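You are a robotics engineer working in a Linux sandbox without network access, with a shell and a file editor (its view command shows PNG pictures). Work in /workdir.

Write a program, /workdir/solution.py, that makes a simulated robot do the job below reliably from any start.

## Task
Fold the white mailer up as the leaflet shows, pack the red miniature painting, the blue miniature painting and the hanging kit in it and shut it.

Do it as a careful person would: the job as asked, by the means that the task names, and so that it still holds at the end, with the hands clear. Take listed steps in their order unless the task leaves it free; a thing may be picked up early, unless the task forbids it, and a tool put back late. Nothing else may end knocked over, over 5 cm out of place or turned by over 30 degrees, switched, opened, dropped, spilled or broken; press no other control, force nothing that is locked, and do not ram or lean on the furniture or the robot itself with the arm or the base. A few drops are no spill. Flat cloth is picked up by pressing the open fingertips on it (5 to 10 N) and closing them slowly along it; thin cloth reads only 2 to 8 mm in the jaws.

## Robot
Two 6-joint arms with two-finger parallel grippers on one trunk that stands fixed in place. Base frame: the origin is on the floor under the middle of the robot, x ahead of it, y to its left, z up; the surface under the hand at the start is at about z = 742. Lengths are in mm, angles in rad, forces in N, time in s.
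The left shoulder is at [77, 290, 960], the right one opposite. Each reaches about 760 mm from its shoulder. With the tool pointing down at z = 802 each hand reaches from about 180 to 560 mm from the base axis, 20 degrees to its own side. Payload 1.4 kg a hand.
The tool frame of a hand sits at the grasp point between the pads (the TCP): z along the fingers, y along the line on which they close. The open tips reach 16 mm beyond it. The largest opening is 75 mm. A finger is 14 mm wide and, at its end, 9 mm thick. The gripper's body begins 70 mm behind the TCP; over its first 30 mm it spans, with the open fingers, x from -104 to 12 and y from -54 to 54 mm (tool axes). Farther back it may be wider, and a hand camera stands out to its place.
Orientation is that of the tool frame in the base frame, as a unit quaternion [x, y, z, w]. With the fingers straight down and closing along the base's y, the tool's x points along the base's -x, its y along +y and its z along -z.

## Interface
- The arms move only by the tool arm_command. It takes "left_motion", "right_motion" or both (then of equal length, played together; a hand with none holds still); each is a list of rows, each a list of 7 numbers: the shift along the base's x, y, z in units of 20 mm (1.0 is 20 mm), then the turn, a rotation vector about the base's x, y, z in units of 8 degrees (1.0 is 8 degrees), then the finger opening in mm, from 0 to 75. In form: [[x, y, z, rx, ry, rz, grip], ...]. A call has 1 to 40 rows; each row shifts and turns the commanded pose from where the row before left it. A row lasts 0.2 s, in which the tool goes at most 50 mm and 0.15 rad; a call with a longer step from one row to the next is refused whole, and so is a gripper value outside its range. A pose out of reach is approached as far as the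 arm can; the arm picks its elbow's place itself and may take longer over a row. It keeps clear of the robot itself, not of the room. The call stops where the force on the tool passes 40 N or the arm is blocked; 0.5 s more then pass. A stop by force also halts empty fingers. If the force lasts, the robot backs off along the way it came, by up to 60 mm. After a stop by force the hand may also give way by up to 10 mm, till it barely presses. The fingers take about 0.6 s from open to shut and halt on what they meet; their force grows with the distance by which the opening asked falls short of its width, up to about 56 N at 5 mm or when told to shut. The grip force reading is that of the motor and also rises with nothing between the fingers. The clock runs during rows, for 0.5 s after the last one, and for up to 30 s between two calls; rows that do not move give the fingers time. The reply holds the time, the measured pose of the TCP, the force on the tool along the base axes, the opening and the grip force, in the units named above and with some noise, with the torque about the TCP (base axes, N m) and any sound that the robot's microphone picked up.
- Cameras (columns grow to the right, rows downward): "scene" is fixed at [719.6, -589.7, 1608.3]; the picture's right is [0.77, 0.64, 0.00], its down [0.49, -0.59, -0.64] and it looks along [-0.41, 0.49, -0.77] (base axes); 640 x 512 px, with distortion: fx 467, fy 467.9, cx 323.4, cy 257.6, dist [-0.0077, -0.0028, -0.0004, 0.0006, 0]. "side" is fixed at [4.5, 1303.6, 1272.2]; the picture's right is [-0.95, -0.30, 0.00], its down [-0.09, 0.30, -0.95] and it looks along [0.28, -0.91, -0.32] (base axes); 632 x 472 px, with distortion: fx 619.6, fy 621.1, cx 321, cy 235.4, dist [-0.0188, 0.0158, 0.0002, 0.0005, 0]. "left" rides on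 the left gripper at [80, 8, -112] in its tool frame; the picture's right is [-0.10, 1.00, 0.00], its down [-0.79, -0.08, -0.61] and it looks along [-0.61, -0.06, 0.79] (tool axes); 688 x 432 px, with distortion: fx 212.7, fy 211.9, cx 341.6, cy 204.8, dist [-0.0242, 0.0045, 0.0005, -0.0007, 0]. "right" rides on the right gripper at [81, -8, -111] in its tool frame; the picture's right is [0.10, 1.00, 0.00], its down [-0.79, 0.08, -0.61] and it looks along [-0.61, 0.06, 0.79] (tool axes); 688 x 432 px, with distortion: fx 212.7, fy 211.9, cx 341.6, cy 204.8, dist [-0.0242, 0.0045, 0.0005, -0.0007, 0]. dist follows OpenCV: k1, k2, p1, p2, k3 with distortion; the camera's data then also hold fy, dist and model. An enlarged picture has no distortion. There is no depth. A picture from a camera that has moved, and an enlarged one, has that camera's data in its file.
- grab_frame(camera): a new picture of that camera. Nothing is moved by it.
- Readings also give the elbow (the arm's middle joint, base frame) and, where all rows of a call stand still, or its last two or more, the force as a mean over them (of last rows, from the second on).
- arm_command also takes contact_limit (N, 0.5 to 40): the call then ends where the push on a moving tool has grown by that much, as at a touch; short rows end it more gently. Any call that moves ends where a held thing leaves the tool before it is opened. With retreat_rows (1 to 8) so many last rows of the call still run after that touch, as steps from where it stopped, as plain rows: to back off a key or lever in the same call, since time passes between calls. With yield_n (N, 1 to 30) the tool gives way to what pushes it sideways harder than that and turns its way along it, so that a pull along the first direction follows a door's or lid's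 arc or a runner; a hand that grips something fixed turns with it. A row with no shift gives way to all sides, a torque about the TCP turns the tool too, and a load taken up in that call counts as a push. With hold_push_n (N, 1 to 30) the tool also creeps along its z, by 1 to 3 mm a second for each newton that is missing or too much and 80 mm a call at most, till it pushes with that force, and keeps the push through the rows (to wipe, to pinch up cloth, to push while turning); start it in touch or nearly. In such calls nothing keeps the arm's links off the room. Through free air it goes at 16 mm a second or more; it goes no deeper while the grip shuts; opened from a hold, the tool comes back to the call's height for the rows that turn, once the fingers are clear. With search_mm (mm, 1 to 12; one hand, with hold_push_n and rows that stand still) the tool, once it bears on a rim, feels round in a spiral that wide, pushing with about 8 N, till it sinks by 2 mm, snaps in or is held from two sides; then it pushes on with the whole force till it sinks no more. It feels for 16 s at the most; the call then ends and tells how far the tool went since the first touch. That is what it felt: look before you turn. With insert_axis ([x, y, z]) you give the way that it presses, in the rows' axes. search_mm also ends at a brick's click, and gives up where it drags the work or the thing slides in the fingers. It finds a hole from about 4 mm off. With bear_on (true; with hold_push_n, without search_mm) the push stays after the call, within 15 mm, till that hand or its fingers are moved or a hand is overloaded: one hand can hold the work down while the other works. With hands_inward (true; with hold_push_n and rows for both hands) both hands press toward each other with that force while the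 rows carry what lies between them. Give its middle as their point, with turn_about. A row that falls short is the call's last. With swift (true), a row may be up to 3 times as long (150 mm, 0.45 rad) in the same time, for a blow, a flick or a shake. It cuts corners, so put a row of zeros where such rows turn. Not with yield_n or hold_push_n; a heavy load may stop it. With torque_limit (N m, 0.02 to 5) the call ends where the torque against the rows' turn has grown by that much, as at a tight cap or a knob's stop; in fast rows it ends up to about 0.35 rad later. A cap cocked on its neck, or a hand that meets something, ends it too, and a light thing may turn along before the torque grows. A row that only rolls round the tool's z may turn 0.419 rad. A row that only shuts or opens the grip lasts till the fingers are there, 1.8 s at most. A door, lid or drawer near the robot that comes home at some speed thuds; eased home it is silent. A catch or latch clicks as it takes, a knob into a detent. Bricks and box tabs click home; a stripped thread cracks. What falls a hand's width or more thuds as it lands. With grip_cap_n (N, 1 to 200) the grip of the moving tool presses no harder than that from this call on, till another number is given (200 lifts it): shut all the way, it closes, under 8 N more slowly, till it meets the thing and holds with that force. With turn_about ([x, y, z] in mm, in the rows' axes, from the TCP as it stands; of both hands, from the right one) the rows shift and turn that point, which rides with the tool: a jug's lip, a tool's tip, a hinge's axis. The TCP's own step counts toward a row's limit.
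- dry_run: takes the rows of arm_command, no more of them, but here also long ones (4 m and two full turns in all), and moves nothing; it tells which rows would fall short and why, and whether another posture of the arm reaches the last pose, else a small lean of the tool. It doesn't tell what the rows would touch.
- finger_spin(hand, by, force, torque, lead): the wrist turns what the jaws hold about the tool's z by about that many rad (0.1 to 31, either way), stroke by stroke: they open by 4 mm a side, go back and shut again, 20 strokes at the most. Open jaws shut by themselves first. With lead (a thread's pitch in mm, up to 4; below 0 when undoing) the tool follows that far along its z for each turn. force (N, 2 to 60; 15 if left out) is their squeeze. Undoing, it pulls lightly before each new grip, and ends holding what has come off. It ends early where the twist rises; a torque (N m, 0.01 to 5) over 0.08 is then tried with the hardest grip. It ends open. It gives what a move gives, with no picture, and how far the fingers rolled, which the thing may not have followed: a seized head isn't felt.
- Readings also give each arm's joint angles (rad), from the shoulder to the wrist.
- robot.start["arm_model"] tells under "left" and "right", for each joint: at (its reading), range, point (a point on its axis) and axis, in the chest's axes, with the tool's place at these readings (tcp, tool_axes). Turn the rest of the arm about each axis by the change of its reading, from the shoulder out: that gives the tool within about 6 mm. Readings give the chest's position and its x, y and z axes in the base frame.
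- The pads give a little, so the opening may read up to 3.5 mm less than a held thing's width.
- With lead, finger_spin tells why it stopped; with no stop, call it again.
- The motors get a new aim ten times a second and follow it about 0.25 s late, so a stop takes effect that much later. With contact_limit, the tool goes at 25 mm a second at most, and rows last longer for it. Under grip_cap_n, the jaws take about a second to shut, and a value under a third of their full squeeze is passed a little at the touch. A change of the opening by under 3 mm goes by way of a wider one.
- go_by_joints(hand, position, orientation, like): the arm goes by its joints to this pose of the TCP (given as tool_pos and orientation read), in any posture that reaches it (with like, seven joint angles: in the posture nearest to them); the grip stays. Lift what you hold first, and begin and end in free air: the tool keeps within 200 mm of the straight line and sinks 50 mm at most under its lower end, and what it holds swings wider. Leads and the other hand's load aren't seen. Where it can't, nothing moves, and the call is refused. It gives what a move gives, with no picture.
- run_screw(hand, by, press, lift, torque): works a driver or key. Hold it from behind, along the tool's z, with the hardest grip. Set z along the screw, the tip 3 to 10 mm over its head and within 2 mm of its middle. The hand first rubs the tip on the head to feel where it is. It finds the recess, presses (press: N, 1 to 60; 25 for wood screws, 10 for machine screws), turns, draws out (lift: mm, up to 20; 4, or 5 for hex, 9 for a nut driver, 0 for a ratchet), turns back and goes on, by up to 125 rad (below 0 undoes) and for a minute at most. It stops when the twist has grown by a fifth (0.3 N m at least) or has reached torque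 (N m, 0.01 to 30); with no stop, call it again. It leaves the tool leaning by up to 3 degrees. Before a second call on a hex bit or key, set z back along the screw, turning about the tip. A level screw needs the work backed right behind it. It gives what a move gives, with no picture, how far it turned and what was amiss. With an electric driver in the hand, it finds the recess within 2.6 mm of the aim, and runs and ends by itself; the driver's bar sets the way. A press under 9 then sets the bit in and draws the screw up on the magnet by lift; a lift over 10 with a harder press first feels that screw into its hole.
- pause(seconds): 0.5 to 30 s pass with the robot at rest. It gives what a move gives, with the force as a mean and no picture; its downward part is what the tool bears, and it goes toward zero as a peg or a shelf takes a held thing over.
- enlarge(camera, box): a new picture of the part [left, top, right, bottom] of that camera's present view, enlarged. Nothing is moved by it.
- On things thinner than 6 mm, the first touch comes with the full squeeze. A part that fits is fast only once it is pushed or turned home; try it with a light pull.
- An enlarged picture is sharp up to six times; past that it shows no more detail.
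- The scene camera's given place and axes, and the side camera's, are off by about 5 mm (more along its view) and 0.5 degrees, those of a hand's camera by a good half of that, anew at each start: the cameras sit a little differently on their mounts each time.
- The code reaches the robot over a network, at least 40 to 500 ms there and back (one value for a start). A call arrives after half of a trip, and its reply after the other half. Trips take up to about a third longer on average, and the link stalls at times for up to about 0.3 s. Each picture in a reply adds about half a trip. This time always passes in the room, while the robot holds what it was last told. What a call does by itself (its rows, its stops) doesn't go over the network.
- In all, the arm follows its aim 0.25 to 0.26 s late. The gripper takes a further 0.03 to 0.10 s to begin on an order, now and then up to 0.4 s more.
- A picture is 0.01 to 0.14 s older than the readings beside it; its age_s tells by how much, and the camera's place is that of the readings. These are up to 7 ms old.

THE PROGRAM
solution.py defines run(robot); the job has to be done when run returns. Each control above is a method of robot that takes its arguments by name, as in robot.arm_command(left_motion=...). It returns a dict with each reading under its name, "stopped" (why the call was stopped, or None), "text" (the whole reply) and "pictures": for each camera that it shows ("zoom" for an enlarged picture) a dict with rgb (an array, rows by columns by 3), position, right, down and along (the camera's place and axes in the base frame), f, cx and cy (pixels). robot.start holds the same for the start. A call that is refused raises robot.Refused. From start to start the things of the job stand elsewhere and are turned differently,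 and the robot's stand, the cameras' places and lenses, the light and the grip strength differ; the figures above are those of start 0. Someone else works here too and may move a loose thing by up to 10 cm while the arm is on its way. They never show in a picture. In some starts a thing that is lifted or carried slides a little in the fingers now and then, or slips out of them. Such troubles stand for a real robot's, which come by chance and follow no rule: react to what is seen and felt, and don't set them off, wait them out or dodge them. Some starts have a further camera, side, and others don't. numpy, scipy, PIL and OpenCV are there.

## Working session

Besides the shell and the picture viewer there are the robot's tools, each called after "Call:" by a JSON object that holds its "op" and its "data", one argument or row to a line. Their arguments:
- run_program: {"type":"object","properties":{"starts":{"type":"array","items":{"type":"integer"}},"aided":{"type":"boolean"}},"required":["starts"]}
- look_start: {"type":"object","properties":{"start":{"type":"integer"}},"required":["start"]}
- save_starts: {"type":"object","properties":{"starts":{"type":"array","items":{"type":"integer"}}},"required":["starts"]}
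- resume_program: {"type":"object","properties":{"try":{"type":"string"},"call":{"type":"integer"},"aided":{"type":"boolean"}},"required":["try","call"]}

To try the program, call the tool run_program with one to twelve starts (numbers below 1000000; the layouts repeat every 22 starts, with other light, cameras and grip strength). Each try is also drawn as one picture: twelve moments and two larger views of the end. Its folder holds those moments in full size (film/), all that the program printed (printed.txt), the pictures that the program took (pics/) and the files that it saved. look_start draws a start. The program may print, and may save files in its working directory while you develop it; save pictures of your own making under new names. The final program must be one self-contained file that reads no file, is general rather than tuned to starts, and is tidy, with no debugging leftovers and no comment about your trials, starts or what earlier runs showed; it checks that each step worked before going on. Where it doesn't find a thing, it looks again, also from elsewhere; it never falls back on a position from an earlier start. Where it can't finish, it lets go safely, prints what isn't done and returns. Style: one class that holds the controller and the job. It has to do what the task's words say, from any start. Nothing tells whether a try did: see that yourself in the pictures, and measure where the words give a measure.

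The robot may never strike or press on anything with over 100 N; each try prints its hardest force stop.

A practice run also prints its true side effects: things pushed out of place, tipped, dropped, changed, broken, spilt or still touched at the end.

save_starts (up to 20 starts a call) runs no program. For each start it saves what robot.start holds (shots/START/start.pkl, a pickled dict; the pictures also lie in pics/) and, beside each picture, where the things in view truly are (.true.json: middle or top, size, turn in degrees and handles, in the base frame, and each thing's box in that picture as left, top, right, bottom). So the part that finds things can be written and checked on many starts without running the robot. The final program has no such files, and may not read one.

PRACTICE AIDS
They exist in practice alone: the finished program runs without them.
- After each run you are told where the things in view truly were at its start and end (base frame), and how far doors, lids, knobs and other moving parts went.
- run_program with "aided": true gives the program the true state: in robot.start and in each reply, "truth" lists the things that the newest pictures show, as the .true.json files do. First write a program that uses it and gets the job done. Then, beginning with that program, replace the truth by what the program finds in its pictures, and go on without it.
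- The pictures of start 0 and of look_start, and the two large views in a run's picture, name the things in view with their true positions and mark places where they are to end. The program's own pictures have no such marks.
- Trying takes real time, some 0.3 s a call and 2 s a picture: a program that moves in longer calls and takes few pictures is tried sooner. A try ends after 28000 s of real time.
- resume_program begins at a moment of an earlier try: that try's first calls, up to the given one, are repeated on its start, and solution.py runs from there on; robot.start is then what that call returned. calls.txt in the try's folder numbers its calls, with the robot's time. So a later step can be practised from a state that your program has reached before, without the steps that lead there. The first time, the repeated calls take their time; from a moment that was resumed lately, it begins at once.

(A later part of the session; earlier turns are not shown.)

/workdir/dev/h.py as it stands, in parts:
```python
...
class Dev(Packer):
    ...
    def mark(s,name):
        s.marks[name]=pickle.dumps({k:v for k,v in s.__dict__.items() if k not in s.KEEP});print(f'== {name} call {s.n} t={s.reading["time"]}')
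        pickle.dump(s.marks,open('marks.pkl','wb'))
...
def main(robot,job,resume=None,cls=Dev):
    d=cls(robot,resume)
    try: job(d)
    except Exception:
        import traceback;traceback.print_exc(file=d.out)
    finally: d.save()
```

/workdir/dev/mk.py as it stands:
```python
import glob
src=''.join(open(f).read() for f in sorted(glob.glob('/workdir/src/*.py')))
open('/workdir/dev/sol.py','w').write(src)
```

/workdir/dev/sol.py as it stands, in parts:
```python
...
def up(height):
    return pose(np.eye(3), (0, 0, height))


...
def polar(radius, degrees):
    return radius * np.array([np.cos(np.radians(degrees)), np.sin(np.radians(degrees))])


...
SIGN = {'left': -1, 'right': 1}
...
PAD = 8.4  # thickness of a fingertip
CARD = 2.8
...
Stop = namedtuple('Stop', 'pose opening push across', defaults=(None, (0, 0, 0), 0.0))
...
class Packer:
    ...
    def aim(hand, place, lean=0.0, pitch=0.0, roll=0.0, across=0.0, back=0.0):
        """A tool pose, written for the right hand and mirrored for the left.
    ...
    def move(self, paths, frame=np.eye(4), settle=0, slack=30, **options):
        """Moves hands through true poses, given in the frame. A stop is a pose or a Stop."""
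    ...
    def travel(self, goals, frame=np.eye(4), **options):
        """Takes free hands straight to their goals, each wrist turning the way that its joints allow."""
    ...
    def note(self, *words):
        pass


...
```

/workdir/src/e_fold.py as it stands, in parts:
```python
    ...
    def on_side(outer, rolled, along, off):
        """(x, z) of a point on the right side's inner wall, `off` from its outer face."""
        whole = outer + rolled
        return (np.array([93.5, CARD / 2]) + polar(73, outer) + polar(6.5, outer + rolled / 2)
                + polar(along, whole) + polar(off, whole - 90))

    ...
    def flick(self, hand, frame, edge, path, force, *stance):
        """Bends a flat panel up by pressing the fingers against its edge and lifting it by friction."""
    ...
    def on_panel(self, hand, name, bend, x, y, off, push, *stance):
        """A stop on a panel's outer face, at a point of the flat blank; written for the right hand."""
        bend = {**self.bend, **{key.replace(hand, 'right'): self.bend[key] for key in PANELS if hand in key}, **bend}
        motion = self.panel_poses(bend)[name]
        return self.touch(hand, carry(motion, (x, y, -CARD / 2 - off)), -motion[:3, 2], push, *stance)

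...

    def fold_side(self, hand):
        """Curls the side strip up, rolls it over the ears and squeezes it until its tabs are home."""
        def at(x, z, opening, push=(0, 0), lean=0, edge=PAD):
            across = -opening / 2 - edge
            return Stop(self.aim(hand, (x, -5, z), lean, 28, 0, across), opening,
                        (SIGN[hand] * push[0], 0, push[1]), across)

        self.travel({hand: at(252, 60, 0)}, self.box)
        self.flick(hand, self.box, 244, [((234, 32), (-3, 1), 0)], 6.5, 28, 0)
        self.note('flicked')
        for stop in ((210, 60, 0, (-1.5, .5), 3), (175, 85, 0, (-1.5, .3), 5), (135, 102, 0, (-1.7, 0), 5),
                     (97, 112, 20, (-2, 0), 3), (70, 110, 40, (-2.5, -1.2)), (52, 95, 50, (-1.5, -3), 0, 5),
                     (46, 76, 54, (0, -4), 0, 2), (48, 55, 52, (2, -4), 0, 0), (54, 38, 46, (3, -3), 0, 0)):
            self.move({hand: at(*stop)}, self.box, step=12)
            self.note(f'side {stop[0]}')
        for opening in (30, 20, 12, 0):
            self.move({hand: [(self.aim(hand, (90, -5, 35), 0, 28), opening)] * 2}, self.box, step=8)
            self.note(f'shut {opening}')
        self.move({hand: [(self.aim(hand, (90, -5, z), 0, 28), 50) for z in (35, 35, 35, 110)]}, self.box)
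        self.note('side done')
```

```bash
cd /workdir; cat > w <<'E'
#!/bin/bash
# compact log: w hand [pics cols width]
h=$1; shift
N=300 ./v "${1:-all}" ${2:-6} ${3:-280} | sed -E 's/ [a-zA-Z]+=-?[0-9]+\?//g' | if [ $h = r ]; then sed -E 's/l:\[.*w[0-9.]+ r:/r:/'; elif [ $h = l ]; then sed -E 's/ r:\[.*//'; elif [ $h = b ]; then cat; else grep -v '^\['; fi | tr -s ' ' | cut -c1-190
E
chmod +x w; ./w r
```

```text
/workdir/runs/052_start16
resumed std 182 [np.float64(0.2), np.float64(0.5)]
 #0 look rfe=-6 rbe=-14 lfe=-6 | dM [ 5. -0.9 -0. ] 
 #1 look rfe=-6 rbe=96 lfe=-6 | dM [ 1. 0. -0.] 
== rbe call 209 t=442.5
[460] ear -6 r:[ 130.1 -115.7 35. ] e[ 0.8 -3.1 -0.4] F[-0.8 -3.4 1.1] w75.0
 #2 ear -6 rfe=-2 lfe=-6 F=83 B=69 lbe=-14 | dM [ 0. 0. -0.] 
[462] ear 35 r:[125.6 -96.9 32.5] e[ 2.6 -21.4 -4. ] F[-0.1 -5.8 1.6] w74.5
 #3 ear 35 rfe=31 rbe=96 lfe=-6 F=83 B=69 lbe=-14 | dM [-1. 2. 1.] 
[464] ear 70 r:[105. -70.8 33.3] e[ 5.1 -11.4 -3.4] F[ 0.2 1.3 -3.1] w75.0
 #4 ear 70 rfe=89 rbe=96 lfe=-6 F=83 B=69 lbe=-14 | dM [-1. 2. 1.] 
[466] ear 100 r:[ 82.6 -66.6 34.2] e[ 4.9 -2.6 -1.2] F[ 3.3 0.5 -3.3] w75.1
 #5 ear 100 rfe=122 rbe=96 lfe=-6 F=83 B=69 lbe=-14 | dM [-1. 2. 1.] 
[468] ear 130 r:[ 63.5 -79.4 32.6] e[2.6 4.7 0. ] F[ 1.5 -3.6 1. ] w75.1
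 #6 ear 130 rfe=153 rbe=96 lfe=-6 F=83 B=69 lbe=-14 | dM [-1. 2. 1.] 
[472] squeezed r:[ 56.6 -58.2 35. ] e[ 1.7 1.4 -0.7] F[ 0.5 0.6 -0.1] w6.8
 #7 squeezed rfe=172 rbe=96 lfe=-6 F=83 B=69 lbe=-14 | dM [-1. 2. -0.] 
[475] ear set r:[ 54.6 -60.3 110.5] e[-0. -1.5 -3.2] F[ 0.1 1.7 -1.6] w75.0
 #8 ear set rfe=96 rbe=96 lfe=-6 F=83 B=69 lbe=-14 | dM [-1. 2. -0.] 
 #9 look rfe=96 rbe=96 lfe=-6 F=83 B=69 lbe=-14 | dM [-1. 2. -0.] 
== rfe call 233 t=475.4
[489] flicked r:[245.5 -0.4 34.5] e[19.4 -7.4 -5.2] F[ 2.9 2.3 -0.9] w0.2
 #10 flicked ro=6 rt=7 rfe=96 ri=7 lfe=-6 F=83 B=69 lbe=-14 | dM [-1. -0. -0.] 
[491] side 210 r:[228.1 -1.1 64. ] e[19. -0.3 -1.8] F[ 3.7 0.1 -1.7] w0.2
 #11 side 210 ro=6 rt=24 rfe=96 ri=15 rbe=96 lfe=-6 F=83 B=69 lbe=-14 | dM [-1. -0. 1.] 
[493] side 175 r:[176.6 -2.3 88.5] e[ 3.4 -0.2 -2.2] F[ 2.1 -1.8 -2.6] w0.2
 #12 side 175 rt=22 rfe=96 rbe=96 lfe=-6 F=83 lbe=-14 | dM [-1. -0. -0.] 
[495] side 135 r:[132.6 -3.6 106.1] e[-0.6 0.2 2.5] F[ 1.3 -3.2 -1.5] w0.2
 #13 side 135 rt=22 rfe=96 rbe=96 lfe=-6 F=83 lbe=-14 | dM [-1. -0. -0.] 
[497] side 97 r:[102.1 -4.1 114.8] e[-0.6 -0.8 0.7] F[ 2. -2.6 -0.6] w19.9
 #14 side 97 rt=22 rfe=96 rbe=96 lfe=-6 F=83 B=69 lbe=-14 | dM [-1. -0. -0.] 
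[499] side 70 r:[ 83.8 -7.2 110.2] e[-0.8 -0.9 0.6] F[ 3.3 -3.2 0.2] w39.8
 #15 side 70 rfe=96 rbe=96 lfe=-6 F=83 B=69 lbe=-14 | dM [-1. -0. -0.] 
[501] side 52 r:[ 77.1 -13.1 88.8] e[-0.6 -1.5 1.4] F[-0.2 0.9 0.6] w50.2
 #16 side 52 rt=22 rfe=96 rbe=96 lfe=-6 F=83 B=69 | dM [-1. -0. -0.] 
[503] side 46 r:[ 84.5 -19.2 63.3] e[-0.9 0.2 2.1] F[ 4.4 -4.1 1. ] w54.0
 #17 side 46 rt=22 rfe=96 rbe=96 lfe=-6 F=83 B=69 | dM [-1. -0. -0.] 
[505] side 48 r:[ 96.4 -24.7 40.5] e[-1.9 -1.5 2.7] F[ 3.7 -4.5 0.5] w52.7
 #18 side 48 rt=22 rfe=96 rbe=96 lfe=-6 F=83 B=69 lbe=-14 | dM [-1. -0. -0.] 
[506] side 54 r:[103.4 -22.8 25.6] e[-1.7 -0.6 2.9] F[ 0.3 -0.5 2.6] w46.6
 #19 side 54 rt=22 rfe=96 rbe=96 lfe=-6 F=83 B=69 lbe=-14 | dM [-1. -0. -0.] 
[509] shut 30 r:[89.5 -5.7 35.5] e[-0.3 -0.8 -0.5] F[-0.7 0.3 -2.5] w31.8
 #20 shut 30 rt=22 rfe=96 rbe=96 lfe=-6 F=83 B=69 | dM [-1. -0. -0.] 
[511] shut 20 r:[89.8 -5.9 35.3] e[ 0. -1. -0.7] F[-0.1 -1.2 0.7] w20.9
 #21 shut 20 rt=22 rfe=96 rbe=96 lfe=-6 F=83 B=69 | dM [-1. -0. -0.] 
[513] shut 12 r:[89.1 -5.2 35.8] e[-0.7 -0.3 -0.3] F[-1.5 1.8 -1.4] w12.0
 #22 shut 12 rt=22 rfe=96 rbe=96 lfe=-6 F=83 B=69 | dM [-1. -0. -0.] 
[515] shut 0 r:[89.9 -5.4 35.5] e[ 0.1 -0.5 -0.5] F[0.6 1. 1.4] w2.9
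 #23 shut 0 rt=22 rfe=90 rbe=96 lfe=-6 F=83 B=69 | dM [-1. -0. -0.] 
[517] side done r:[ 91.7 -5.5 110. ] e[ 1.9 -1.2 -4.1] F[-0.1 -0.8 -3.9] w50.3
 #24 side done rt=22 rfe=90 rbe=96 lfe=-6 F=83 lbe=-14 | dM [-1. -0. -0.] 
== rs call 268 t=517.4
```

View /tmp/v.png

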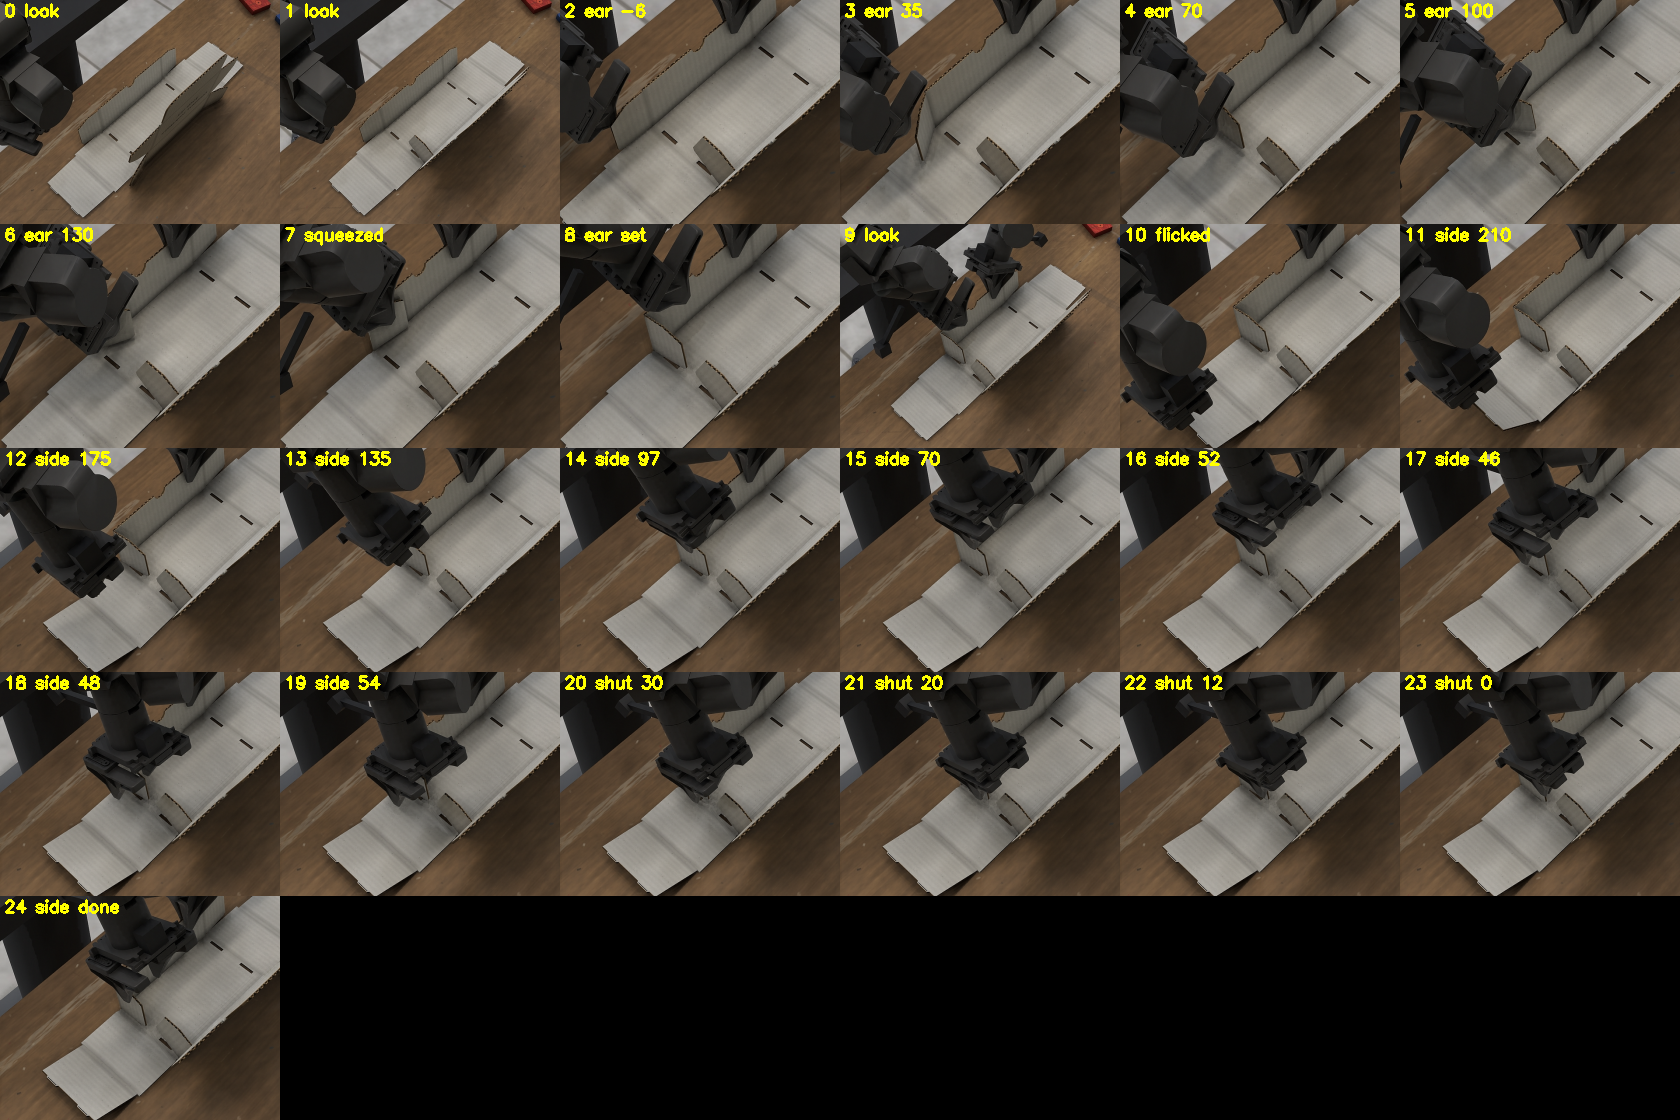

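```bash
cd /workdir; python3 - <<'E'
s=open('src/e_fold.py').read()
s=s.replace("[((234, 32), (-3, 1), 0)], 6.5, 28, 0)","[((236, 16), (-4, .5), -2)], 6.5, 28, 0)")
s=s.replace("""((210, 60, 0, (-1.5, .5), 3), (175, 85, 0, (-1.5, .3), 5), (135, 102, 0, (-1.7, 0), 5),
""","""((222, 32, 0, (-2.5, .5), 0), (198, 52, 0, (-1.7, .5), 8), (170, 72, 0, (-1.5, .3), 12), (135, 95, 0, (-1.7, 0), 8),
""")
open('src/e_fold.py','w').write(s)
E
cat > solution.py <<'E'
import sys; sys.path.insert(0,'/workdir/dev')
from h import *
def run(robot): main(robot,job,('052_start16','rfe'))
def job(d):
    d.K=dict(X=(100,0,60),size=380);d.cams=['scene']
    d.fold_side('right');d.mark('rs')
E
cd dev; python3 mk.py; python3 dry.py
```

```text
dry ok, seconds 34
```

Call:
{"op": "resume_program", "data": {
  "try": "052_start16",
  "call": 233,
  "aided": true
}}

```text
start 16: the program ran to its end; ended at 518 s after 37 calls; force stops 0; side effects: art mailer front is still touched; picture: runs/053_start16/film.png
truly, at the start (base frame, mm): white mailer middle [402.0, -49.0, 743.0], turned -135.0 degrees; red miniature painting middle [449.0, 318.0, 750.0], turned -33.0 degrees; white mailer inside top [405.0, -52.0, 745.0], turned -135.0 degrees; blue miniature painting middle [315.0, 251.0, 750.0], turned 2.0 degrees; hanging kit middle [384.0, -348.0, 750.0], turned 81.0 degrees; white mailer right outer wall middle [310.0, -140.0, 743.0], turned to -0.0 degrees (shut 90.0, open 0.0); white mailer right wall top middle [281.0, -168.0, 743.0], turned to 0.0 degrees (shut 90.0, open 0.0); white mailer right front ear middle [256.0, -64.0, 743.0], turned to -0.0 degrees (shut 90.0, open 0.0); white mailer right inner wall middle [253.0, -195.0, 743.0], turned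 to 0.0 degrees (shut 90.0, open 0.0); white mailer right back ear middle [384.0, -195.0, 743.0], turned to 0.0 degrees (shut 90.0, open 0.0); white mailer left front ear middle [420.0, 97.0, 743.0], turned to -0.0 degrees (shut 90.0, open 0.0); white mailer front wall middle [337.0, 17.0, 743.0], turned to 0.0 degrees (shut 90.0, open 0.0); white mailer back wall middle [468.0, -115.0, 743.0], turned to -0.0 degrees (shut 90.0, open 0.0); white mailer left wall top middle [523.0, 70.0, 743.0], turned to 0.0 degrees (shut 90.0, open 0.0); white mailer right lid wing middle [453.0, -256.0, 743.0], turned to 0.0 degrees (shut 90.0, open 0.0); white mailer left outer wall middle [495.0, 42.0, 743.0], turned to -0.0 degrees (shut 90.0, open 0.0)
truly, at the end (base frame, mm): white mailer middle [408.0, -23.0, 744.0], turned -91.0 degrees; red miniature painting middle [360.0, 397.0, 750.0], turned -20.0 degrees; white mailer inside top [412.0, -23.0, 745.0], turned -91.0 degrees; blue miniature painting middle [478.0, 397.0, 750.0], turned -20.0 degrees; hanging kit middle [351.0, -540.0, 750.0], turned 19.0 degrees; white mailer left front ear middle [346.0, 92.0, 778.0], turned to -5.9 degrees (shut 90.0, open 0.0); white mailer front wall middle [347.0, -23.0, 779.0], turned to 82.9 degrees (shut 90.0, open 0.0); white mailer right front ear middle [371.0, -113.0, 781.0], turned to 89.2 degrees (shut 90.0, open 0.0); white mailer right back ear middle [453.0, -111.0, 785.0], turned to 95.8 degrees (shut 90.0, open 0.0); white mailer left outer wall middle [410.0, 107.0, 744.0], turned to 0.0 degrees (shut 90.0, open 0.0); white mailer right lid wing middle [508.0, -134.0, 863.0], turned to 0.6 degrees (shut 90.0, open 0.0); white mailer right outer wall middle [407.0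, -152.0, 752.0], turned to 13.1 degrees (shut 90.0, open 0.0); white mailer right inner wall middle [406.0, -213.0, 793.0], turned to 38.7 degrees (shut 90.0, open 0.0); white mailer right wall top middle [406.0, -191.0, 761.0], turned to 5.7 degrees (shut 90.0, open 0.0); white mailer left wall top middle [410.0, 147.0, 744.0], turned to 0.5 degrees (shut 90.0, open 0.0); white mailer lid middle [510.0, -25.0, 863.0], turned to -0.0 degrees (shut 90.0, open 0.0)
truly, parts that move: white mailer right outer wall turns from 90 (shut) to 0 (open) degrees: -0 at the start, -0 to 25.5 on the way, 13.1 at the end; white mailer right wall top turns from 90 (shut) to 0 (open) degrees: 0 at the start, 0 to 18.7 on the way, 5.7 at the end; white mailer right front ear turns from 90 (shut) to 0 (open) degrees: -0 at the start, -5.9 to 172 on the way, 89.2 at the end; white mailer right inner wall turns from 90 (shut) to 0 (open) degrees: 0 at the start, 0 to 75.3 on the way, 38.7 at the end; white mailer right back ear turns from 90 (shut) to 0 (open) degrees: 0 at the start, -14 to 165.3 on the way, 95.8 at the end; white mailer left front ear turns from 90 (shut) to 0 (open) degrees: -0 at the start, -5.9 to -0 on the way, -5.9 at the end; white mailer front wall turns from 90 (shut) to 0 (open) degrees: 0 at the start, 0 to 84.3 on the way, 82.9 at the end; white mailer back wall turns from 90 (shut) to 0 (open) degrees: -0 at the start, -0 to 80.6 on the way, 69.3 at the end
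```

```bash
cd /workdir; ./w r
```

```text
/workdir/runs/053_start16
resumed rfe 233 [np.float64(0.2), np.float64(1.1)]
[488] flicked r:[247.7 1.5 17.9] e[25.1 -4.8 -5.1] F[ 5.3 -0.4 -1.3] w0.0
 #0 flicked ro=2 rt=4 rfe=96 ri=4 lfe=-6 F=83 B=69 lbe=-14 | dM [-1. -1. -0.] 
[490] side 222 r:[241.7 1. 36.9] e[25.5 0.7 -1.4] F[ 5.2 1.3 -2.1] w0.0
 #1 side 222 ro=3 rt=11 rfe=96 ri=11 rbe=96 lfe=-6 F=83 B=69 lbe=-14 | dM [-2. -1. -0.] 
[492] side 198 r:[223.4 1. 57.1] e[26.8 1.7 -0.5] F[ 5.7 -0.7 0.8] w0.0
 #2 side 198 rt=19 rfe=96 ri=31 rbe=96 lfe=-6 F=83 B=69 lbe=-14 | dM [-2. -1. 1.] 
[494] side 170 r:[176.6 0.4 76.7] e[ 8.2 2.6 -0.4] F[ 1.6 -4.8 -0.4] w0.0
 #3 side 170 ro=6 rt=19 rfe=96 ri=68 rbe=96 lfe=-6 F=83 lbe=-14 | dM [-2. -1. 1.] 
[496] side 135 r:[140.2 -1.2 97.2] e[ 6.9 1.6 -2.4] F[-0.3 5.1 -1.5] w0.0
 #4 side 135 ro=26 rt=18 rfe=96 ri=75 rbe=96 lfe=-6 F=83 lbe=-14 | dM [-2. -1. -0.] 
[498] side 97 r:[102.9 -4.4 113.8] e[ 0.1 -1.2 -0.3] F[ 3.3 -3.7 -0.8] w20.1
 #5 side 97 ro=13 rt=6 rfe=96 ri=39 rbe=96 lfe=-6 F=83 lbe=-14 | dM [-2. -1. -0.] 
[500] side 70 r:[ 84.5 -7.4 110.5] e[-0.1 -1.2 0.9] F[ 2.8 -1.9 -0.4] w40.1
 #6 side 70 ro=13 rt=6 rfe=96 ri=39 rbe=96 lfe=-6 F=83 | dM [-2. -1. -0.] 
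[502] side 52 r:[ 79.1 -12.8 87.8] e[ 1.5 -1.2 0.4] F[-0.2 -0.3 1.6] w50.1
 #7 side 52 ro=13 rt=6 rfe=96 ri=39 rbe=96 lfe=-6 F=83 B=69 | dM [-2. -1. -0.] 
[504] side 46 r:[ 84.7 -19.8 65.1] e[ 0.1 -0.8 3.5] F[-0.5 -0.1 0.9] w54.0
 #8 side 46 ro=13 rt=6 rfe=96 ri=39 rbe=96 lfe=-6 F=83 B=69 | dM [-2. -1. -0.] 
[506] side 48 r:[ 97.9 -24.4 40.4] e[-0.1 -1.7 2.1] F[-0.2 -0.9 1.3] w52.3
 #9 side 48 ro=13 rt=6 rfe=96 ri=39 rbe=96 lfe=-6 F=83 B=69 | dM [-2. -1. -0.] 
[507] side 54 r:[102.2 -21.8 26.1] e[-1.8 -1.2 2.3] F[-0.6 -0.2 1.8] w46.5
 #10 side 54 ro=13 rt=6 rfe=96 ri=39 rbe=96 lfe=-6 F=83 B=69 lbe=-14 | dM [-2. -1. -0.] 
[510] shut 30 r:[91.3 -6.7 34.2] e[ 1.5 -1.9 -1.9] F[-1.2 1.8 -0.2] w31.8
 #11 shut 30 ro=13 rt=6 rfe=96 ri=39 rbe=96 lfe=-6 F=83 B=69 | dM [-2. -1. -0.] 
[512] shut 20 r:[90.6 -7. 34.5] e[ 0.9 -2.1 -1.5] F[-0.8 0.4 -0.6] w22.6
 #12 shut 20 ro=13 rt=6 rfe=96 ri=39 rbe=96 lfe=-6 F=83 B=69 | dM [-2. -1. -0.] 
[513] shut 12 r:[90.1 -6.3 34.7] e[ 0.4 -1.4 -1.3] F[ 0.5 -1.9 0.3] w12.3
 #13 shut 12 ro=13 rt=6 rfe=95 ri=39 rbe=96 lfe=-6 F=83 B=69 | dM [-2. -1. -0.] 
[515] shut 0 r:[90.6 -6.2 34.8] e[ 0.8 -1.3 -1.2] F[ 1.3 -1.1 0. ] w2.9
 #14 shut 0 ro=13 rt=6 rfe=89 ri=39 rbe=96 lfe=-6 F=83 B=69 | dM [-2. -1. -0.] 
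[518] side done r:[ 91.1 -6.1 109.6] e[ 1.3 -1.8 -4.5] F[-3.9 3.1 -2.6] w50.3
 #15 side done ro=13 rt=6 rfe=89 ri=39 rbe=96 lfe=-6 F=83 | dM [-2. -1. -0.] 
== rs call 270 t=517.8
```

View /tmp/v.png

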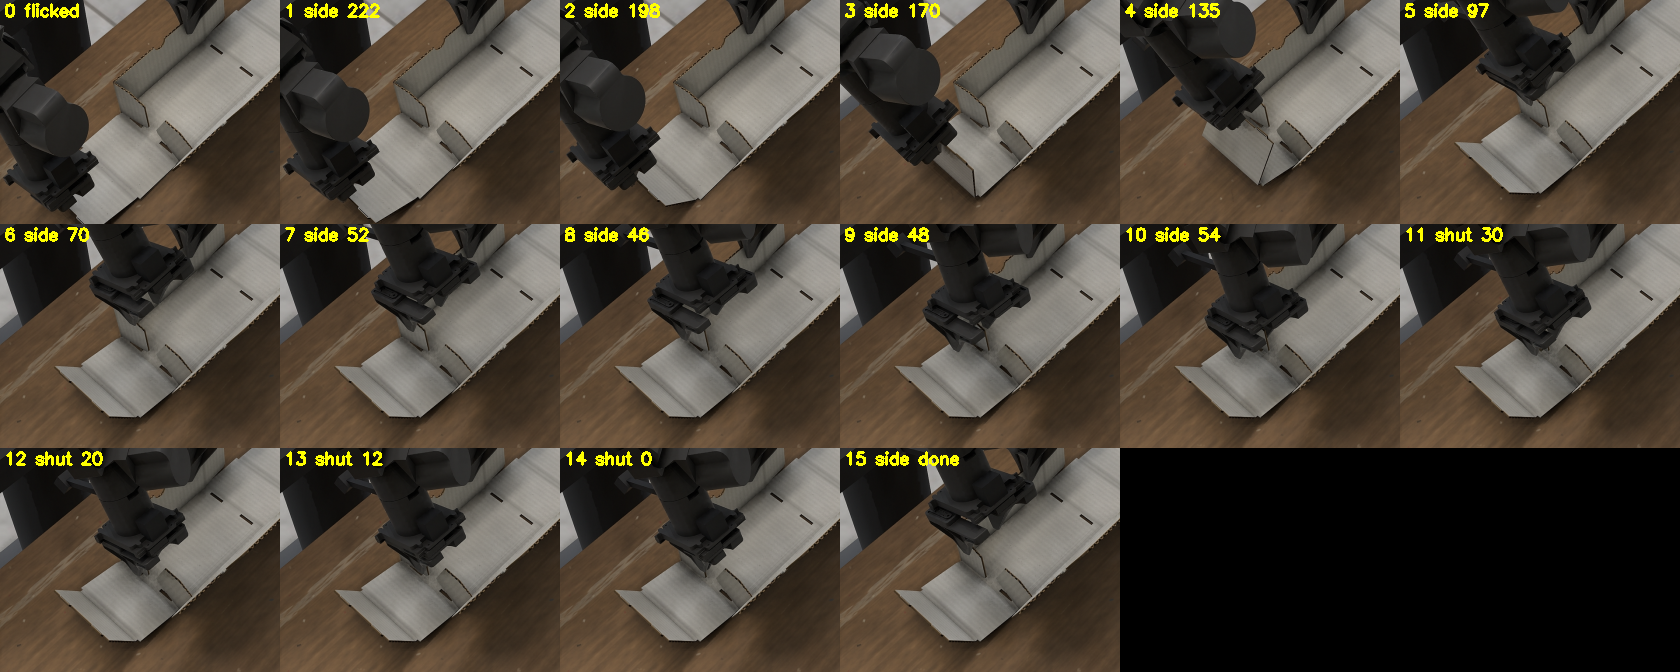

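```bash
cd /workdir; python3 - <<'E'
s=open('src/e_fold.py').read()
i=s.index("    def fold_side")
s=s[:i]+'''    def fold_side(self, hand):
        """Curls the side strip up, rolls it over the ears and squeezes it until its tabs are home."""
        def at(x, z, lean, opening=0, push=(0, 0), edge=PAD):
            across = -opening / 2 - edge
            return Stop(self.aim(hand, (x, -5, z), lean, 28, 0, across), opening,
                        (SIGN[hand] * push[0], 0, push[1]), across)

        def on(outer, rolled, force, lean, opening=0):
            edge = np.interp(outer + rolled, (160, 200), (PAD, 0))
            return at(*self.on_side(outer, rolled, 37, CARD / 2), lean, opening, polar(force, outer + rolled + 90), edge)

        self.travel({hand: at(252, 60, 0)}, self.box)
        self.flick(hand, self.box, 244, [((236, 16), (-4, .5), -2), ((222, 34), (-2.5, .5), 0),
                                         ((198, 52), (-1.7, .3), 6), ((165, 66), (-1.7, 0), 10)], 6.5, 28, 0)
        self.note('flicked')
        self.move({hand: [at(200, 55, 15), at(235, 45, 25), at(228, 22, 38)]}, self.box, step=15)
        self.note('under')
        for stop in ((5, 52, 1, 40), (22, 55, 1.8, 32), (45, 58, 2.2, 18), (70, 62, 2.6, 8, 20), (90, 68, 3, 0, 45),
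                     (90, 90, 4, 0, 52), (88, 115, 4.5, 0, 52), (86, 140, 4.5, 0, 44)):
            self.move({hand: on(*stop)}, self.box, step=12)
            self.note(f'side {stop[:2]}')
        for opening in (30, 20, 12, 0):
            self.move({hand: [(self.aim(hand, (90, -5, 35), 0, 28), opening)] * 2}, self.box, step=8)
            self.note(f'shut {opening}')
        self.move({hand: [(self.aim(hand, (90, -5, z), 0, 28), 50) for z in (35, 35, 35, 110)]}, self.box)
        self.note('side done')
'''
open('src/e_fold.py','w').write(s)
E
cd dev; python3 mk.py; python3 dry.py
```

```text
dry ok, seconds 38
```

Call:
{"op": "resume_program", "data": {
  "try": "052_start16",
  "call": 233,
  "aided": true
}}

```text
start 16: the program ran to its end; ended at 522 s after 34 calls; force stops 0; side effects: art mailer front is still touched; picture: runs/054_start16/film.png
truly, at the start (base frame, mm): white mailer middle [402.0, -49.0, 743.0], turned -135.0 degrees; red miniature painting middle [449.0, 318.0, 750.0], turned -33.0 degrees; white mailer inside top [405.0, -52.0, 745.0], turned -135.0 degrees; blue miniature painting middle [315.0, 251.0, 750.0], turned 2.0 degrees; hanging kit middle [384.0, -348.0, 750.0], turned 81.0 degrees; white mailer right outer wall middle [310.0, -140.0, 743.0], turned to -0.0 degrees (shut 90.0, open 0.0); white mailer right wall top middle [281.0, -168.0, 743.0], turned to 0.0 degrees (shut 90.0, open 0.0); white mailer right front ear middle [256.0, -64.0, 743.0], turned to -0.0 degrees (shut 90.0, open 0.0); white mailer right inner wall middle [253.0, -195.0, 743.0], turned to 0.0 degrees (shut 90.0, open 0.0); white mailer right back ear middle [384.0, -195.0, 743.0], turned to 0.0 degrees (shut 90.0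, open 0.0); white mailer left front ear middle [420.0, 97.0, 743.0], turned to -0.0 degrees (shut 90.0, open 0.0); white mailer front wall middle [337.0, 17.0, 743.0], turned to 0.0 degrees (shut 90.0, open 0.0); white mailer back wall middle [468.0, -115.0, 743.0], turned to -0.0 degrees (shut 90.0, open 0.0); white mailer left wall top middle [523.0, 70.0, 743.0], turned to 0.0 degrees (shut 90.0, open 0.0); white mailer right lid wing middle [453.0, -256.0, 743.0], turned to 0.0 degrees (shut 90.0, open 0.0); white mailer left outer wall middle [495.0, 42.0, 743.0], turned to -0.0 degrees (shut 90.0, open 0.0)
truly, at the end (base frame, mm): white mailer middle [409.0, -23.0, 744.0], turned -90.0 degrees; red miniature painting middle [360.0, 397.0, 750.0], turned -20.0 degrees; white mailer inside top [413.0, -23.0, 745.0], turned -90.0 degrees; blue miniature painting middle [478.0, 397.0, 750.0], turned -20.0 degrees; hanging kit middle [351.0, -540.0, 750.0], turned 19.0 degrees; white mailer right inner wall middle [408.0, -141.0, 834.0], turned to 71.7 degrees (shut 90.0, open 0.0); white mailer left front ear middle [346.0, 92.0, 778.0], turned to -5.9 degrees (shut 90.0, open 0.0); white mailer front wall middle [348.0, -23.0, 779.0], turned to 82.9 degrees (shut 90.0, open 0.0); white mailer right wall top middle [408.0, -164.0, 804.0], turned to 8.2 degrees (shut 90.0, open 0.0); white mailer right front ear middle [372.0, -112.0, 781.0], turned to 92.1 degrees (shut 90.0, open 0.0); white mailer right outer wall middle [408.0, -139.0, 772.0], turned to 51.6 degrees (shut 90.0, open 0.0); white mailer right back ear middle [453.0, -115.0, 785.0], turned to 87.2 degrees (shut 90.0, open 0.0); white mailer left outer wall middle [410.0, 107.0, 744.0], turned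 to 0.0 degrees (shut 90.0, open 0.0); white mailer right lid wing middle [509.0, -133.0, 863.0], turned to 0.6 degrees (shut 90.0, open 0.0); white mailer left wall top middle [410.0, 147.0, 744.0], turned to 0.5 degrees (shut 90.0, open 0.0); white mailer lid middle [510.0, -24.0, 863.0], turned to -0.0 degrees (shut 90.0, open 0.0)
truly, parts that move: white mailer right outer wall turns from 90 (shut) to 0 (open) degrees: -0 at the start, -0 to 92.3 on the way, 51.6 at the end; white mailer right wall top turns from 90 (shut) to 0 (open) degrees: 0 at the start, 0 to 22.3 on the way, 8.2 at the end; white mailer right front ear turns from 90 (shut) to 0 (open) degrees: -0 at the start, -0 to 109.9 on the way, 92.1 at the end; white mailer right inner wall turns from 90 (shut) to 0 (open) degrees: 0 at the start, 0 to 125 on the way, 71.7 at the end; white mailer right back ear turns from 90 (shut) to 0 (open) degrees: 0 at the start, 0 to 105.6 on the way, 87.2 at the end; white mailer left front ear turns from 90 (shut) to 0 (open) degrees: -0 at the start, -5.9 to -0 on the way, -5.9 at the end; white mailer front wall turns from 90 (shut) to 0 (open) degrees: 0 at the start, 0 to 83 on the way, 82.9 at the end; white mailer back wall turns from 90 (shut) to 0 (open) degrees: -0 at the start, -0 to 70.3 on the way, 69.5 at the end
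```

```bash
cd /workdir; ./w r all 5 340
```

```text
/workdir/runs/054_start16
resumed rfe 233 [np.float64(0.2), np.float64(1.1)]
[490] flicked r:[170.4 2.5 69.2] e[ 7.8 0.6 -1.5] F[ 2.5 -0.3 -3.6] w0.0
 #0 flicked ro=3 rt=16 rfe=96 ri=80 rbe=96 lfe=-6 F=83 lbe=-14 | dM [-2. -0. 1.] 
[494] under r:[234.5 -7.5 16.1] e[-0.3 -2.5 -0.2] F[-1. -1.9 1.6] w0.0
 #1 under rt=5 rfe=96 ri=40 lfe=-6 F=83 B=69 lbe=-14 | dM [-2. -0. 1.] 
[496] side (5, 52) r:[197.3 -4.7 38.8] e[ 1.8 -0.3 -1.7] F[ 0.7 3. -1.3] w0.0
 #2 side (5, 52) ro=4 rt=8 rfe=96 ri=54 rbe=96 lfe=-6 F=83 B=69 lbe=-14 | dM [-2. -0. 1.] 
[498] side (22, 55) r:[179.3 -5.5 66.2] e[ 4.8 -1.5 -5.6] F[ 1.2 0.7 -5.4] w0.0
 #3 side (22, 55) ro=19 rt=9 rfe=96 ri=57 rbe=96 lfe=-6 F=83 lbe=-14 | dM [-2. -0. 1.] 
[500] side (45, 58) r:[144.2 -6.4 93. ] e[ 6.1 -0.8 -5.5] F[ 2.4 -1.1 -2.8] w0.0
 #4 side (45, 58) ro=41 rt=10 rfe=96 ri=62 rbe=96 lfe=-6 F=83 lbe=-14 | dM [-2. -0. 1.] 
[502] side (70, 62) r:[108.8 -7.4 100.6] e[4.6 2.3 1.4] F[ 3. -2.1 -0.1] w20.0
 #5 side (70, 62) ro=65 rt=11 rfe=96 ri=66 rbe=96 lfe=-6 F=83 lbe=-14 | dM [-2. -0. 1.] 
[504] side (90, 68) r:[85. -8. 91.] e[-0.9 4.8 3.7] F[ 2.7 -2.7 1.4] w45.1
 #6 side (90, 68) ro=85 rt=12 rfe=96 ri=73 rbe=96 lfe=-6 F=83 B=69 | dM [-2. -0. 1.] 
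[506] side (90, 90) r:[86.2 -8.7 74.9] e[-5.7 10.4 9. ] F[ 1.8 -0.1 3.5] w52.1
 #7 side (90, 90) ro=87 rt=15 rfe=96 ri=94 rbe=96 lfe=-6 F=83 B=69 | dM [-2. -0. 1.] 
[508] side (88, 115) r:[86.8 -7.7 68.3] e[-16.2 15.4 20.4] F[ 1.1 -5.8 8.4] w52.0
 #8 side (88, 115) ro=90 rt=11 rfe=96 ri=104 rbe=101 lfe=-6 F=83 B=70 | dM [-2. -0. -0.] 
[510] side (86, 140) r:[82.4 -6.5 64.4] e[-33.4 16. 28.7] F[-6.6 -1.9 12.3] w47.5
 #9 side (86, 140) ro=92 rt=10 rfe=105 ri=107 rbe=105 lfe=-6 F=83 B=70 | dM [-2. -0. 1.] 
[513] shut 30 r:[75.2 -4.1 61.7] e[-13.4 0.9 25.9] F[ 1.8 -6. 14.6] w36.1
 #10 shut 30 ro=92 rt=4 rfe=110 ri=115 rbe=102 lfe=-6 F=83 B=70 | dM [-2. -0. 1.] 
[515] shut 20 r:[76.1 -3.7 60.9] e[-12.6 1.2 25. ] F[ 2.6 -7.6 13.3] w34.5
 #11 shut 20 ro=92 rt=4 rfe=106 ri=118 rbe=99 lfe=-6 F=83 B=70 | dM [-2. -0. 1.] 
[517] shut 12 r:[80.6 -0.4 51.1] e[-8.5 4.4 15. ] F[ 0.6 -2.4 7.9] w28.8
 #12 shut 12 ro=90 rt=17 rfe=92 ri=125 rbe=90 lfe=-6 F=83 B=70 | dM [-2. -0. 1.] 
[519] shut 0 r:[81.4 -0.1 50.5] e[-7.8 4.6 14.4] F[ 0.4 -3.1 8.4] w27.7
 #13 shut 0 ro=90 rt=22 rfe=92 ri=122 rbe=90 lfe=-6 F=83 B=70 | dM [-2. -0. 1.] 
[522] side done r:[ 90.4 -6.4 108.9] e[ 0.9 -2.1 -5.2] F[-2.9 3.6 -1.8] w50.6
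 #14 side done ro=52 rt=8 rfe=92 ri=72 rbe=87 lfe=-6 F=83 | dM [-2. -0. 1.] 
== rs call 267 t=521.6
```

View /tmp/v.png

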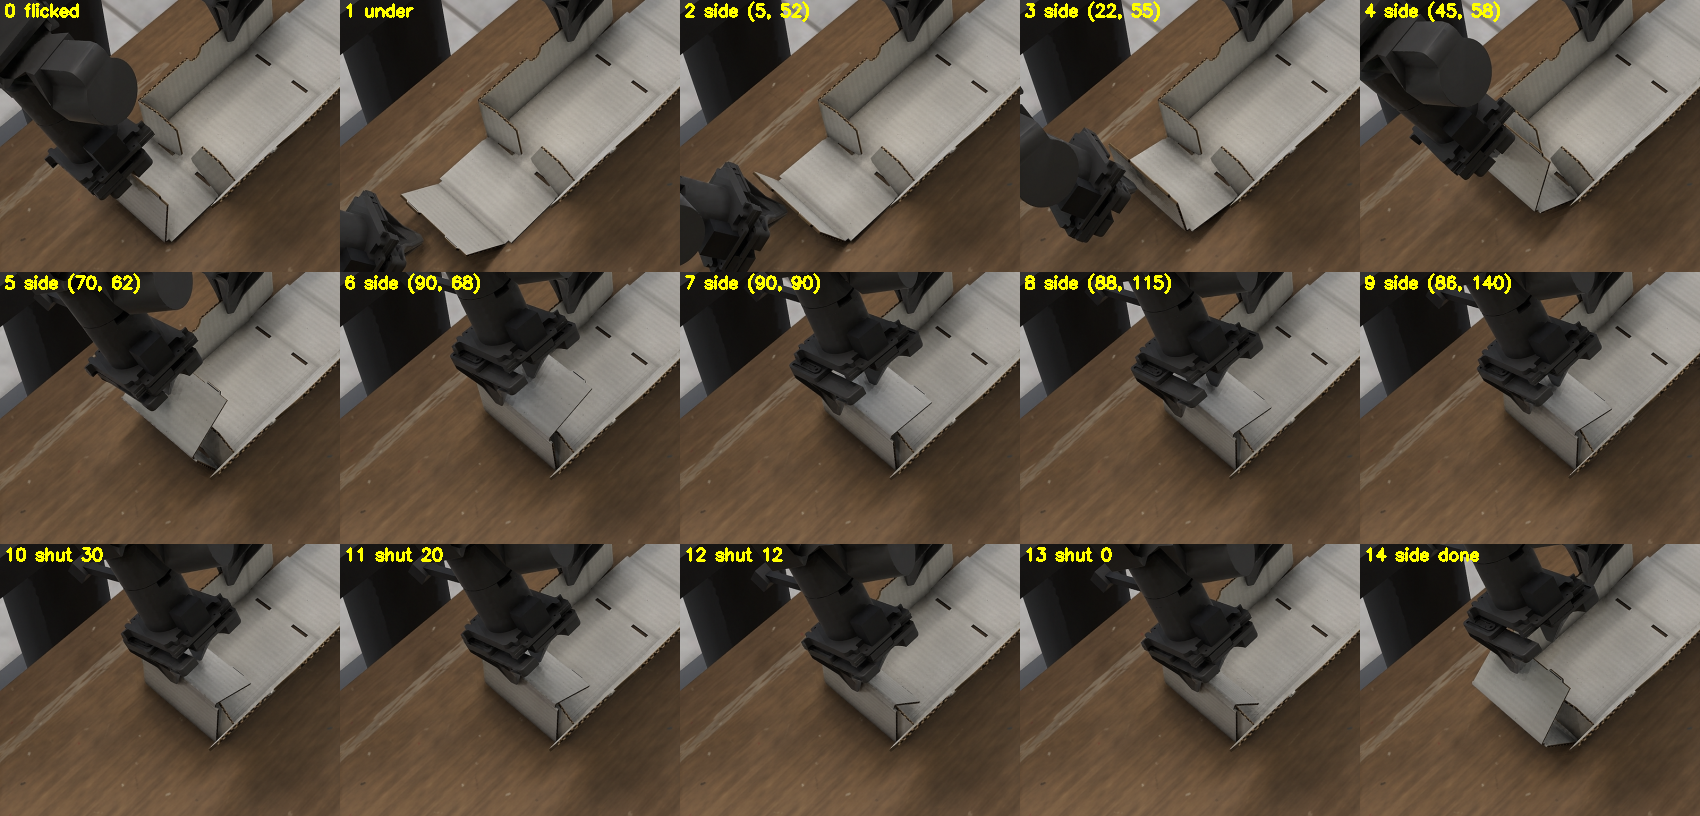

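```bash
cd /workdir; python3 - <<'E'
s=open('src/e_fold.py').read()
s=s.replace("""        def on(outer, rolled, force, lean, opening=0):
            edge = np.interp(outer + rolled, (160, 200), (PAD, 0))
            return at(*self.on_side(outer, rolled, 37, CARD / 2), lean, opening, polar(force, outer + rolled + 90), edge)
""","""        def on(outer, rolled, along, force, lean, opening=0, drag=0):
            edge = np.interp(outer + rolled, (160, 200), (PAD, 0))
            push = polar(force, outer + rolled + 90) + polar(drag, outer + rolled)
            return at(*self.on_side(outer, rolled, along, CARD / 2), lean, opening, push, edge)
""")
s=s.replace("""((5, 52, 1, 40), (22, 55, 1.8, 32), (45, 58, 2.2, 18), (70, 62, 2.6, 8, 20), (90, 68, 3, 0, 45),
                     (90, 90, 4, 0, 52), (88, 115, 4.5, 0, 52), (86, 140, 4.5, 0, 44)):""","""((5, 48, 16, 1, 45), (22, 48, 16, 1.8, 35), (45, 48, 16, 2.2, 20), (70, 50, 16, 2.6, 8, 20),
                     (90, 55, 16, 4, 0, 45, 1), (91, 75, 18, 6, 0, 45, 2), (91, 95, 24, 6, 0, 50, 3),
                     (90, 120, 32, 6, 0, 50, 3), (88, 145, 36, 5, 0, 44, 3)):""")
s+='''
    def nudge_back(self, hand):
        """Draws the back wall upright by its lid's wing."""
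        def at(angle, off=0, push=0, x=122):
            return self.on_panel(hand, 'right wing', {'back': angle}, x, 196, off, push, 50, -5, 0)

        start = self.bend['back']
        self.travel({hand: at(start, 30, 0, 200)}, self.box)
        self.move({hand: [at(start, 30), at(start), at(85, 0, .5), at(96, 0, 1)]}, self.box, step=15)
        self.note('nudged')
        self.move({hand: [at(80)]}, self.box, step=5)
        self.move({hand: [at(78, 10), at(78, 10, 0, 200)]}, self.box, step=20)
        self.note('nudge done')
'''
open('src/e_fold.py','w').write(s)
E
cat > solution.py <<'E'
import sys; sys.path.insert(0,'/workdir/dev')
from h import *
def run(robot): main(robot,job,('052_start16','rfe'))
def job(d):
    d.K=dict(X=(100,0,60),size=380);d.cams=['scene']
    d.move({'right':d.aim('right',(200,-30,120),45,0,45)},d.box)
    d.nudge_back('right')
    d.move({'right':d.aim('right',(60,-56.5,120),0,0,45)@up(0) if 0 else d.aim('right',(250,20,100),20,20,0)},d.box);d.mark('nudged')
    d.fold_side('right');d.mark('rs')
E
cd dev; python3 mk.py; python3 dry.py
```

```text
Traceback (most recent call last):
  File "/workdir/dev/dry.py", line 46, in <module>
    solution.main=main;solution.run(R())
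                       ~~~~~~~~~~~~^^^^^
  File "/workdir/solution.py", line 3, in run
    def run(robot): main(robot,job,('052_start16','rfe'))
                    ~~~~^^^^^^^^^^^^^^^^^^^^^^^^^^^^^^^^^
  File "/workdir/dev/dry.py", line 44, in main
    job(d);print('dry ok, seconds',round(d.T))
    ~~~^^^
  File "/workdir/solution.py", line 7, in job
    d.nudge_back('right')
    ~~~~~~~~~~~~^^^^^^^^^
  File "/workdir/dev/sol.py", line 950, in nudge_back
    self.move({hand: [at(78, 10), at(78, 10, 0, 200)]}, self.box, step=20)
    ~~~~~~~~~^^^^^^^^^^^^^^^^^^^^^^^^^^^^^^^^^^^^^^^^^^^^^^^^^^^^^^^^^^^^^
  File "/workdir/dev/sol.py", line 331, in move
    raise RuntimeError(f'a place is out of reach of the {hand} hand')
RuntimeError: a place is out of reach of the right hand
```

Call:
{"op": "resume_program", "data": {
  "try": "052_start16",
  "call": 233,
  "aided": true
}}

```text
start 16: the program ran to its end; ended at 489 s after 5 calls; force stops 0; side effects: art mailer front is still touched; picture: runs/055_start16/film.png
truly, at the start (base frame, mm): white mailer middle [402.0, -49.0, 743.0], turned -135.0 degrees; red miniature painting middle [449.0, 318.0, 750.0], turned -33.0 degrees; white mailer inside top [405.0, -52.0, 745.0], turned -135.0 degrees; blue miniature painting middle [315.0, 251.0, 750.0], turned 2.0 degrees; hanging kit middle [384.0, -348.0, 750.0], turned 81.0 degrees; white mailer right outer wall middle [310.0, -140.0, 743.0], turned to -0.0 degrees (shut 90.0, open 0.0); white mailer right wall top middle [281.0, -168.0, 743.0], turned to 0.0 degrees (shut 90.0, open 0.0); white mailer right front ear middle [256.0, -64.0, 743.0], turned to -0.0 degrees (shut 90.0, open 0.0); white mailer right inner wall middle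 [253.0, -195.0, 743.0], turned to 0.0 degrees (shut 90.0, open 0.0); white mailer right back ear middle [384.0, -195.0, 743.0], turned to 0.0 degrees (shut 90.0, open 0.0); white mailer left front ear middle [420.0, 97.0, 743.0], turned to -0.0 degrees (shut 90.0, open 0.0); white mailer front wall middle [337.0, 17.0, 743.0], turned to 0.0 degrees (shut 90.0, open 0.0); white mailer back wall middle [468.0, -115.0, 743.0], turned to -0.0 degrees (shut 90.0, open 0.0); white mailer left wall top middle [523.0, 70.0, 743.0], turned to 0.0 degrees (shut 90.0, open 0.0); white mailer right lid wing middle [453.0, -256.0, 743.0], turned to 0.0 degrees (shut 90.0, open 0.0); white mailer left outer wall middle [495.0, 42.0, 743.0], turned to -0.0 degrees (shut 90.0, open 0.0)
truly, at the end (base frame, mm): white mailer middle [408.0, -25.0, 744.0], turned -91.0 degrees; red miniature painting middle [360.0, 397.0, 750.0], turned -20.0 degrees; white mailer inside top [412.0, -25.0, 745.0], turned -91.0 degrees; blue miniature painting middle [478.0, 397.0, 750.0], turned -20.0 degrees; hanging kit middle [351.0, -540.0, 750.0], turned 19.0 degrees; white mailer right lid wing middle [463.0, -135.0, 871.0], turned to 1.5 degrees (shut 90.0, open 0.0); white mailer left front ear middle [346.0, 91.0, 778.0], turned to -5.9 degrees (shut 90.0, open 0.0); white mailer front wall middle [347.0, -24.0, 779.0], turned to 82.8 degrees (shut 90.0, open 0.0); white mailer left outer wall middle [410.0, 105.0, 744.0], turned to 0.5 degrees (shut 90.0, open 0.0); white mailer right back ear middle [439.0, -112.0, 779.0], turned to 95.8 degrees (shut 90.0, open 0.0); white mailer left wall top middle [410.0, 145.0, 744.0], turned to 0.5 degrees (shut 90.0, open 0.0); white mailer left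 back ear middle [473.0, 89.0, 779.0], turned to -14.0 degrees (shut 90.0, open 0.0); white mailer back wall middle [465.0, -25.0, 780.0], turned to 89.0 degrees (shut 90.0, open 0.0); white mailer lid middle [465.0, -25.0, 871.0], turned to 1.4 degrees (shut 90.0, open 0.0); white mailer left lid wing middle [467.0, 84.0, 871.0], turned to 0.3 degrees (shut 90.0, open 0.0); white mailer tuck flap middle [465.0, -25.0, 959.0], turned to 0.2 degrees (shut 90.0, open 0.0)
truly, parts that move: white mailer right outer wall turns from 90 (shut) to 0 (open) degrees: -0 at the start, -0 to 0.1 on the way, 0.1 at the end; white mailer right wall top turns from 90 (shut) to 0 (open) degrees: 0 at the start, 0 to 0 on the way, 0 at the end; white mailer right front ear turns from 90 (shut) to 0 (open) degrees: -0 at the start, -0 to 95.7 on the way, 95.6 at the end; white mailer right inner wall turns from 90 (shut) to 0 (open) degrees: 0 at the start, 0 to 0 on the way, -0 at the end; white mailer right back ear turns from 90 (shut) to 0 (open) degrees: 0 at the start, 0 to 95.8 on the way, 95.8 at the end; white mailer left front ear turns from 90 (shut) to 0 (open) degrees: -0 at the start, -5.9 to -0 on the way, -5.9 at the end; white mailer front wall turns from 90 (shut) to 0 (open) degrees: 0 at the start, 0 to 86.7 on the way, 82.8 at the end; white mailer back wall turns from 90 (shut) to 0 (open) degrees: -0 at the start, -0 to 92.4 on the way, 89 at the end
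```

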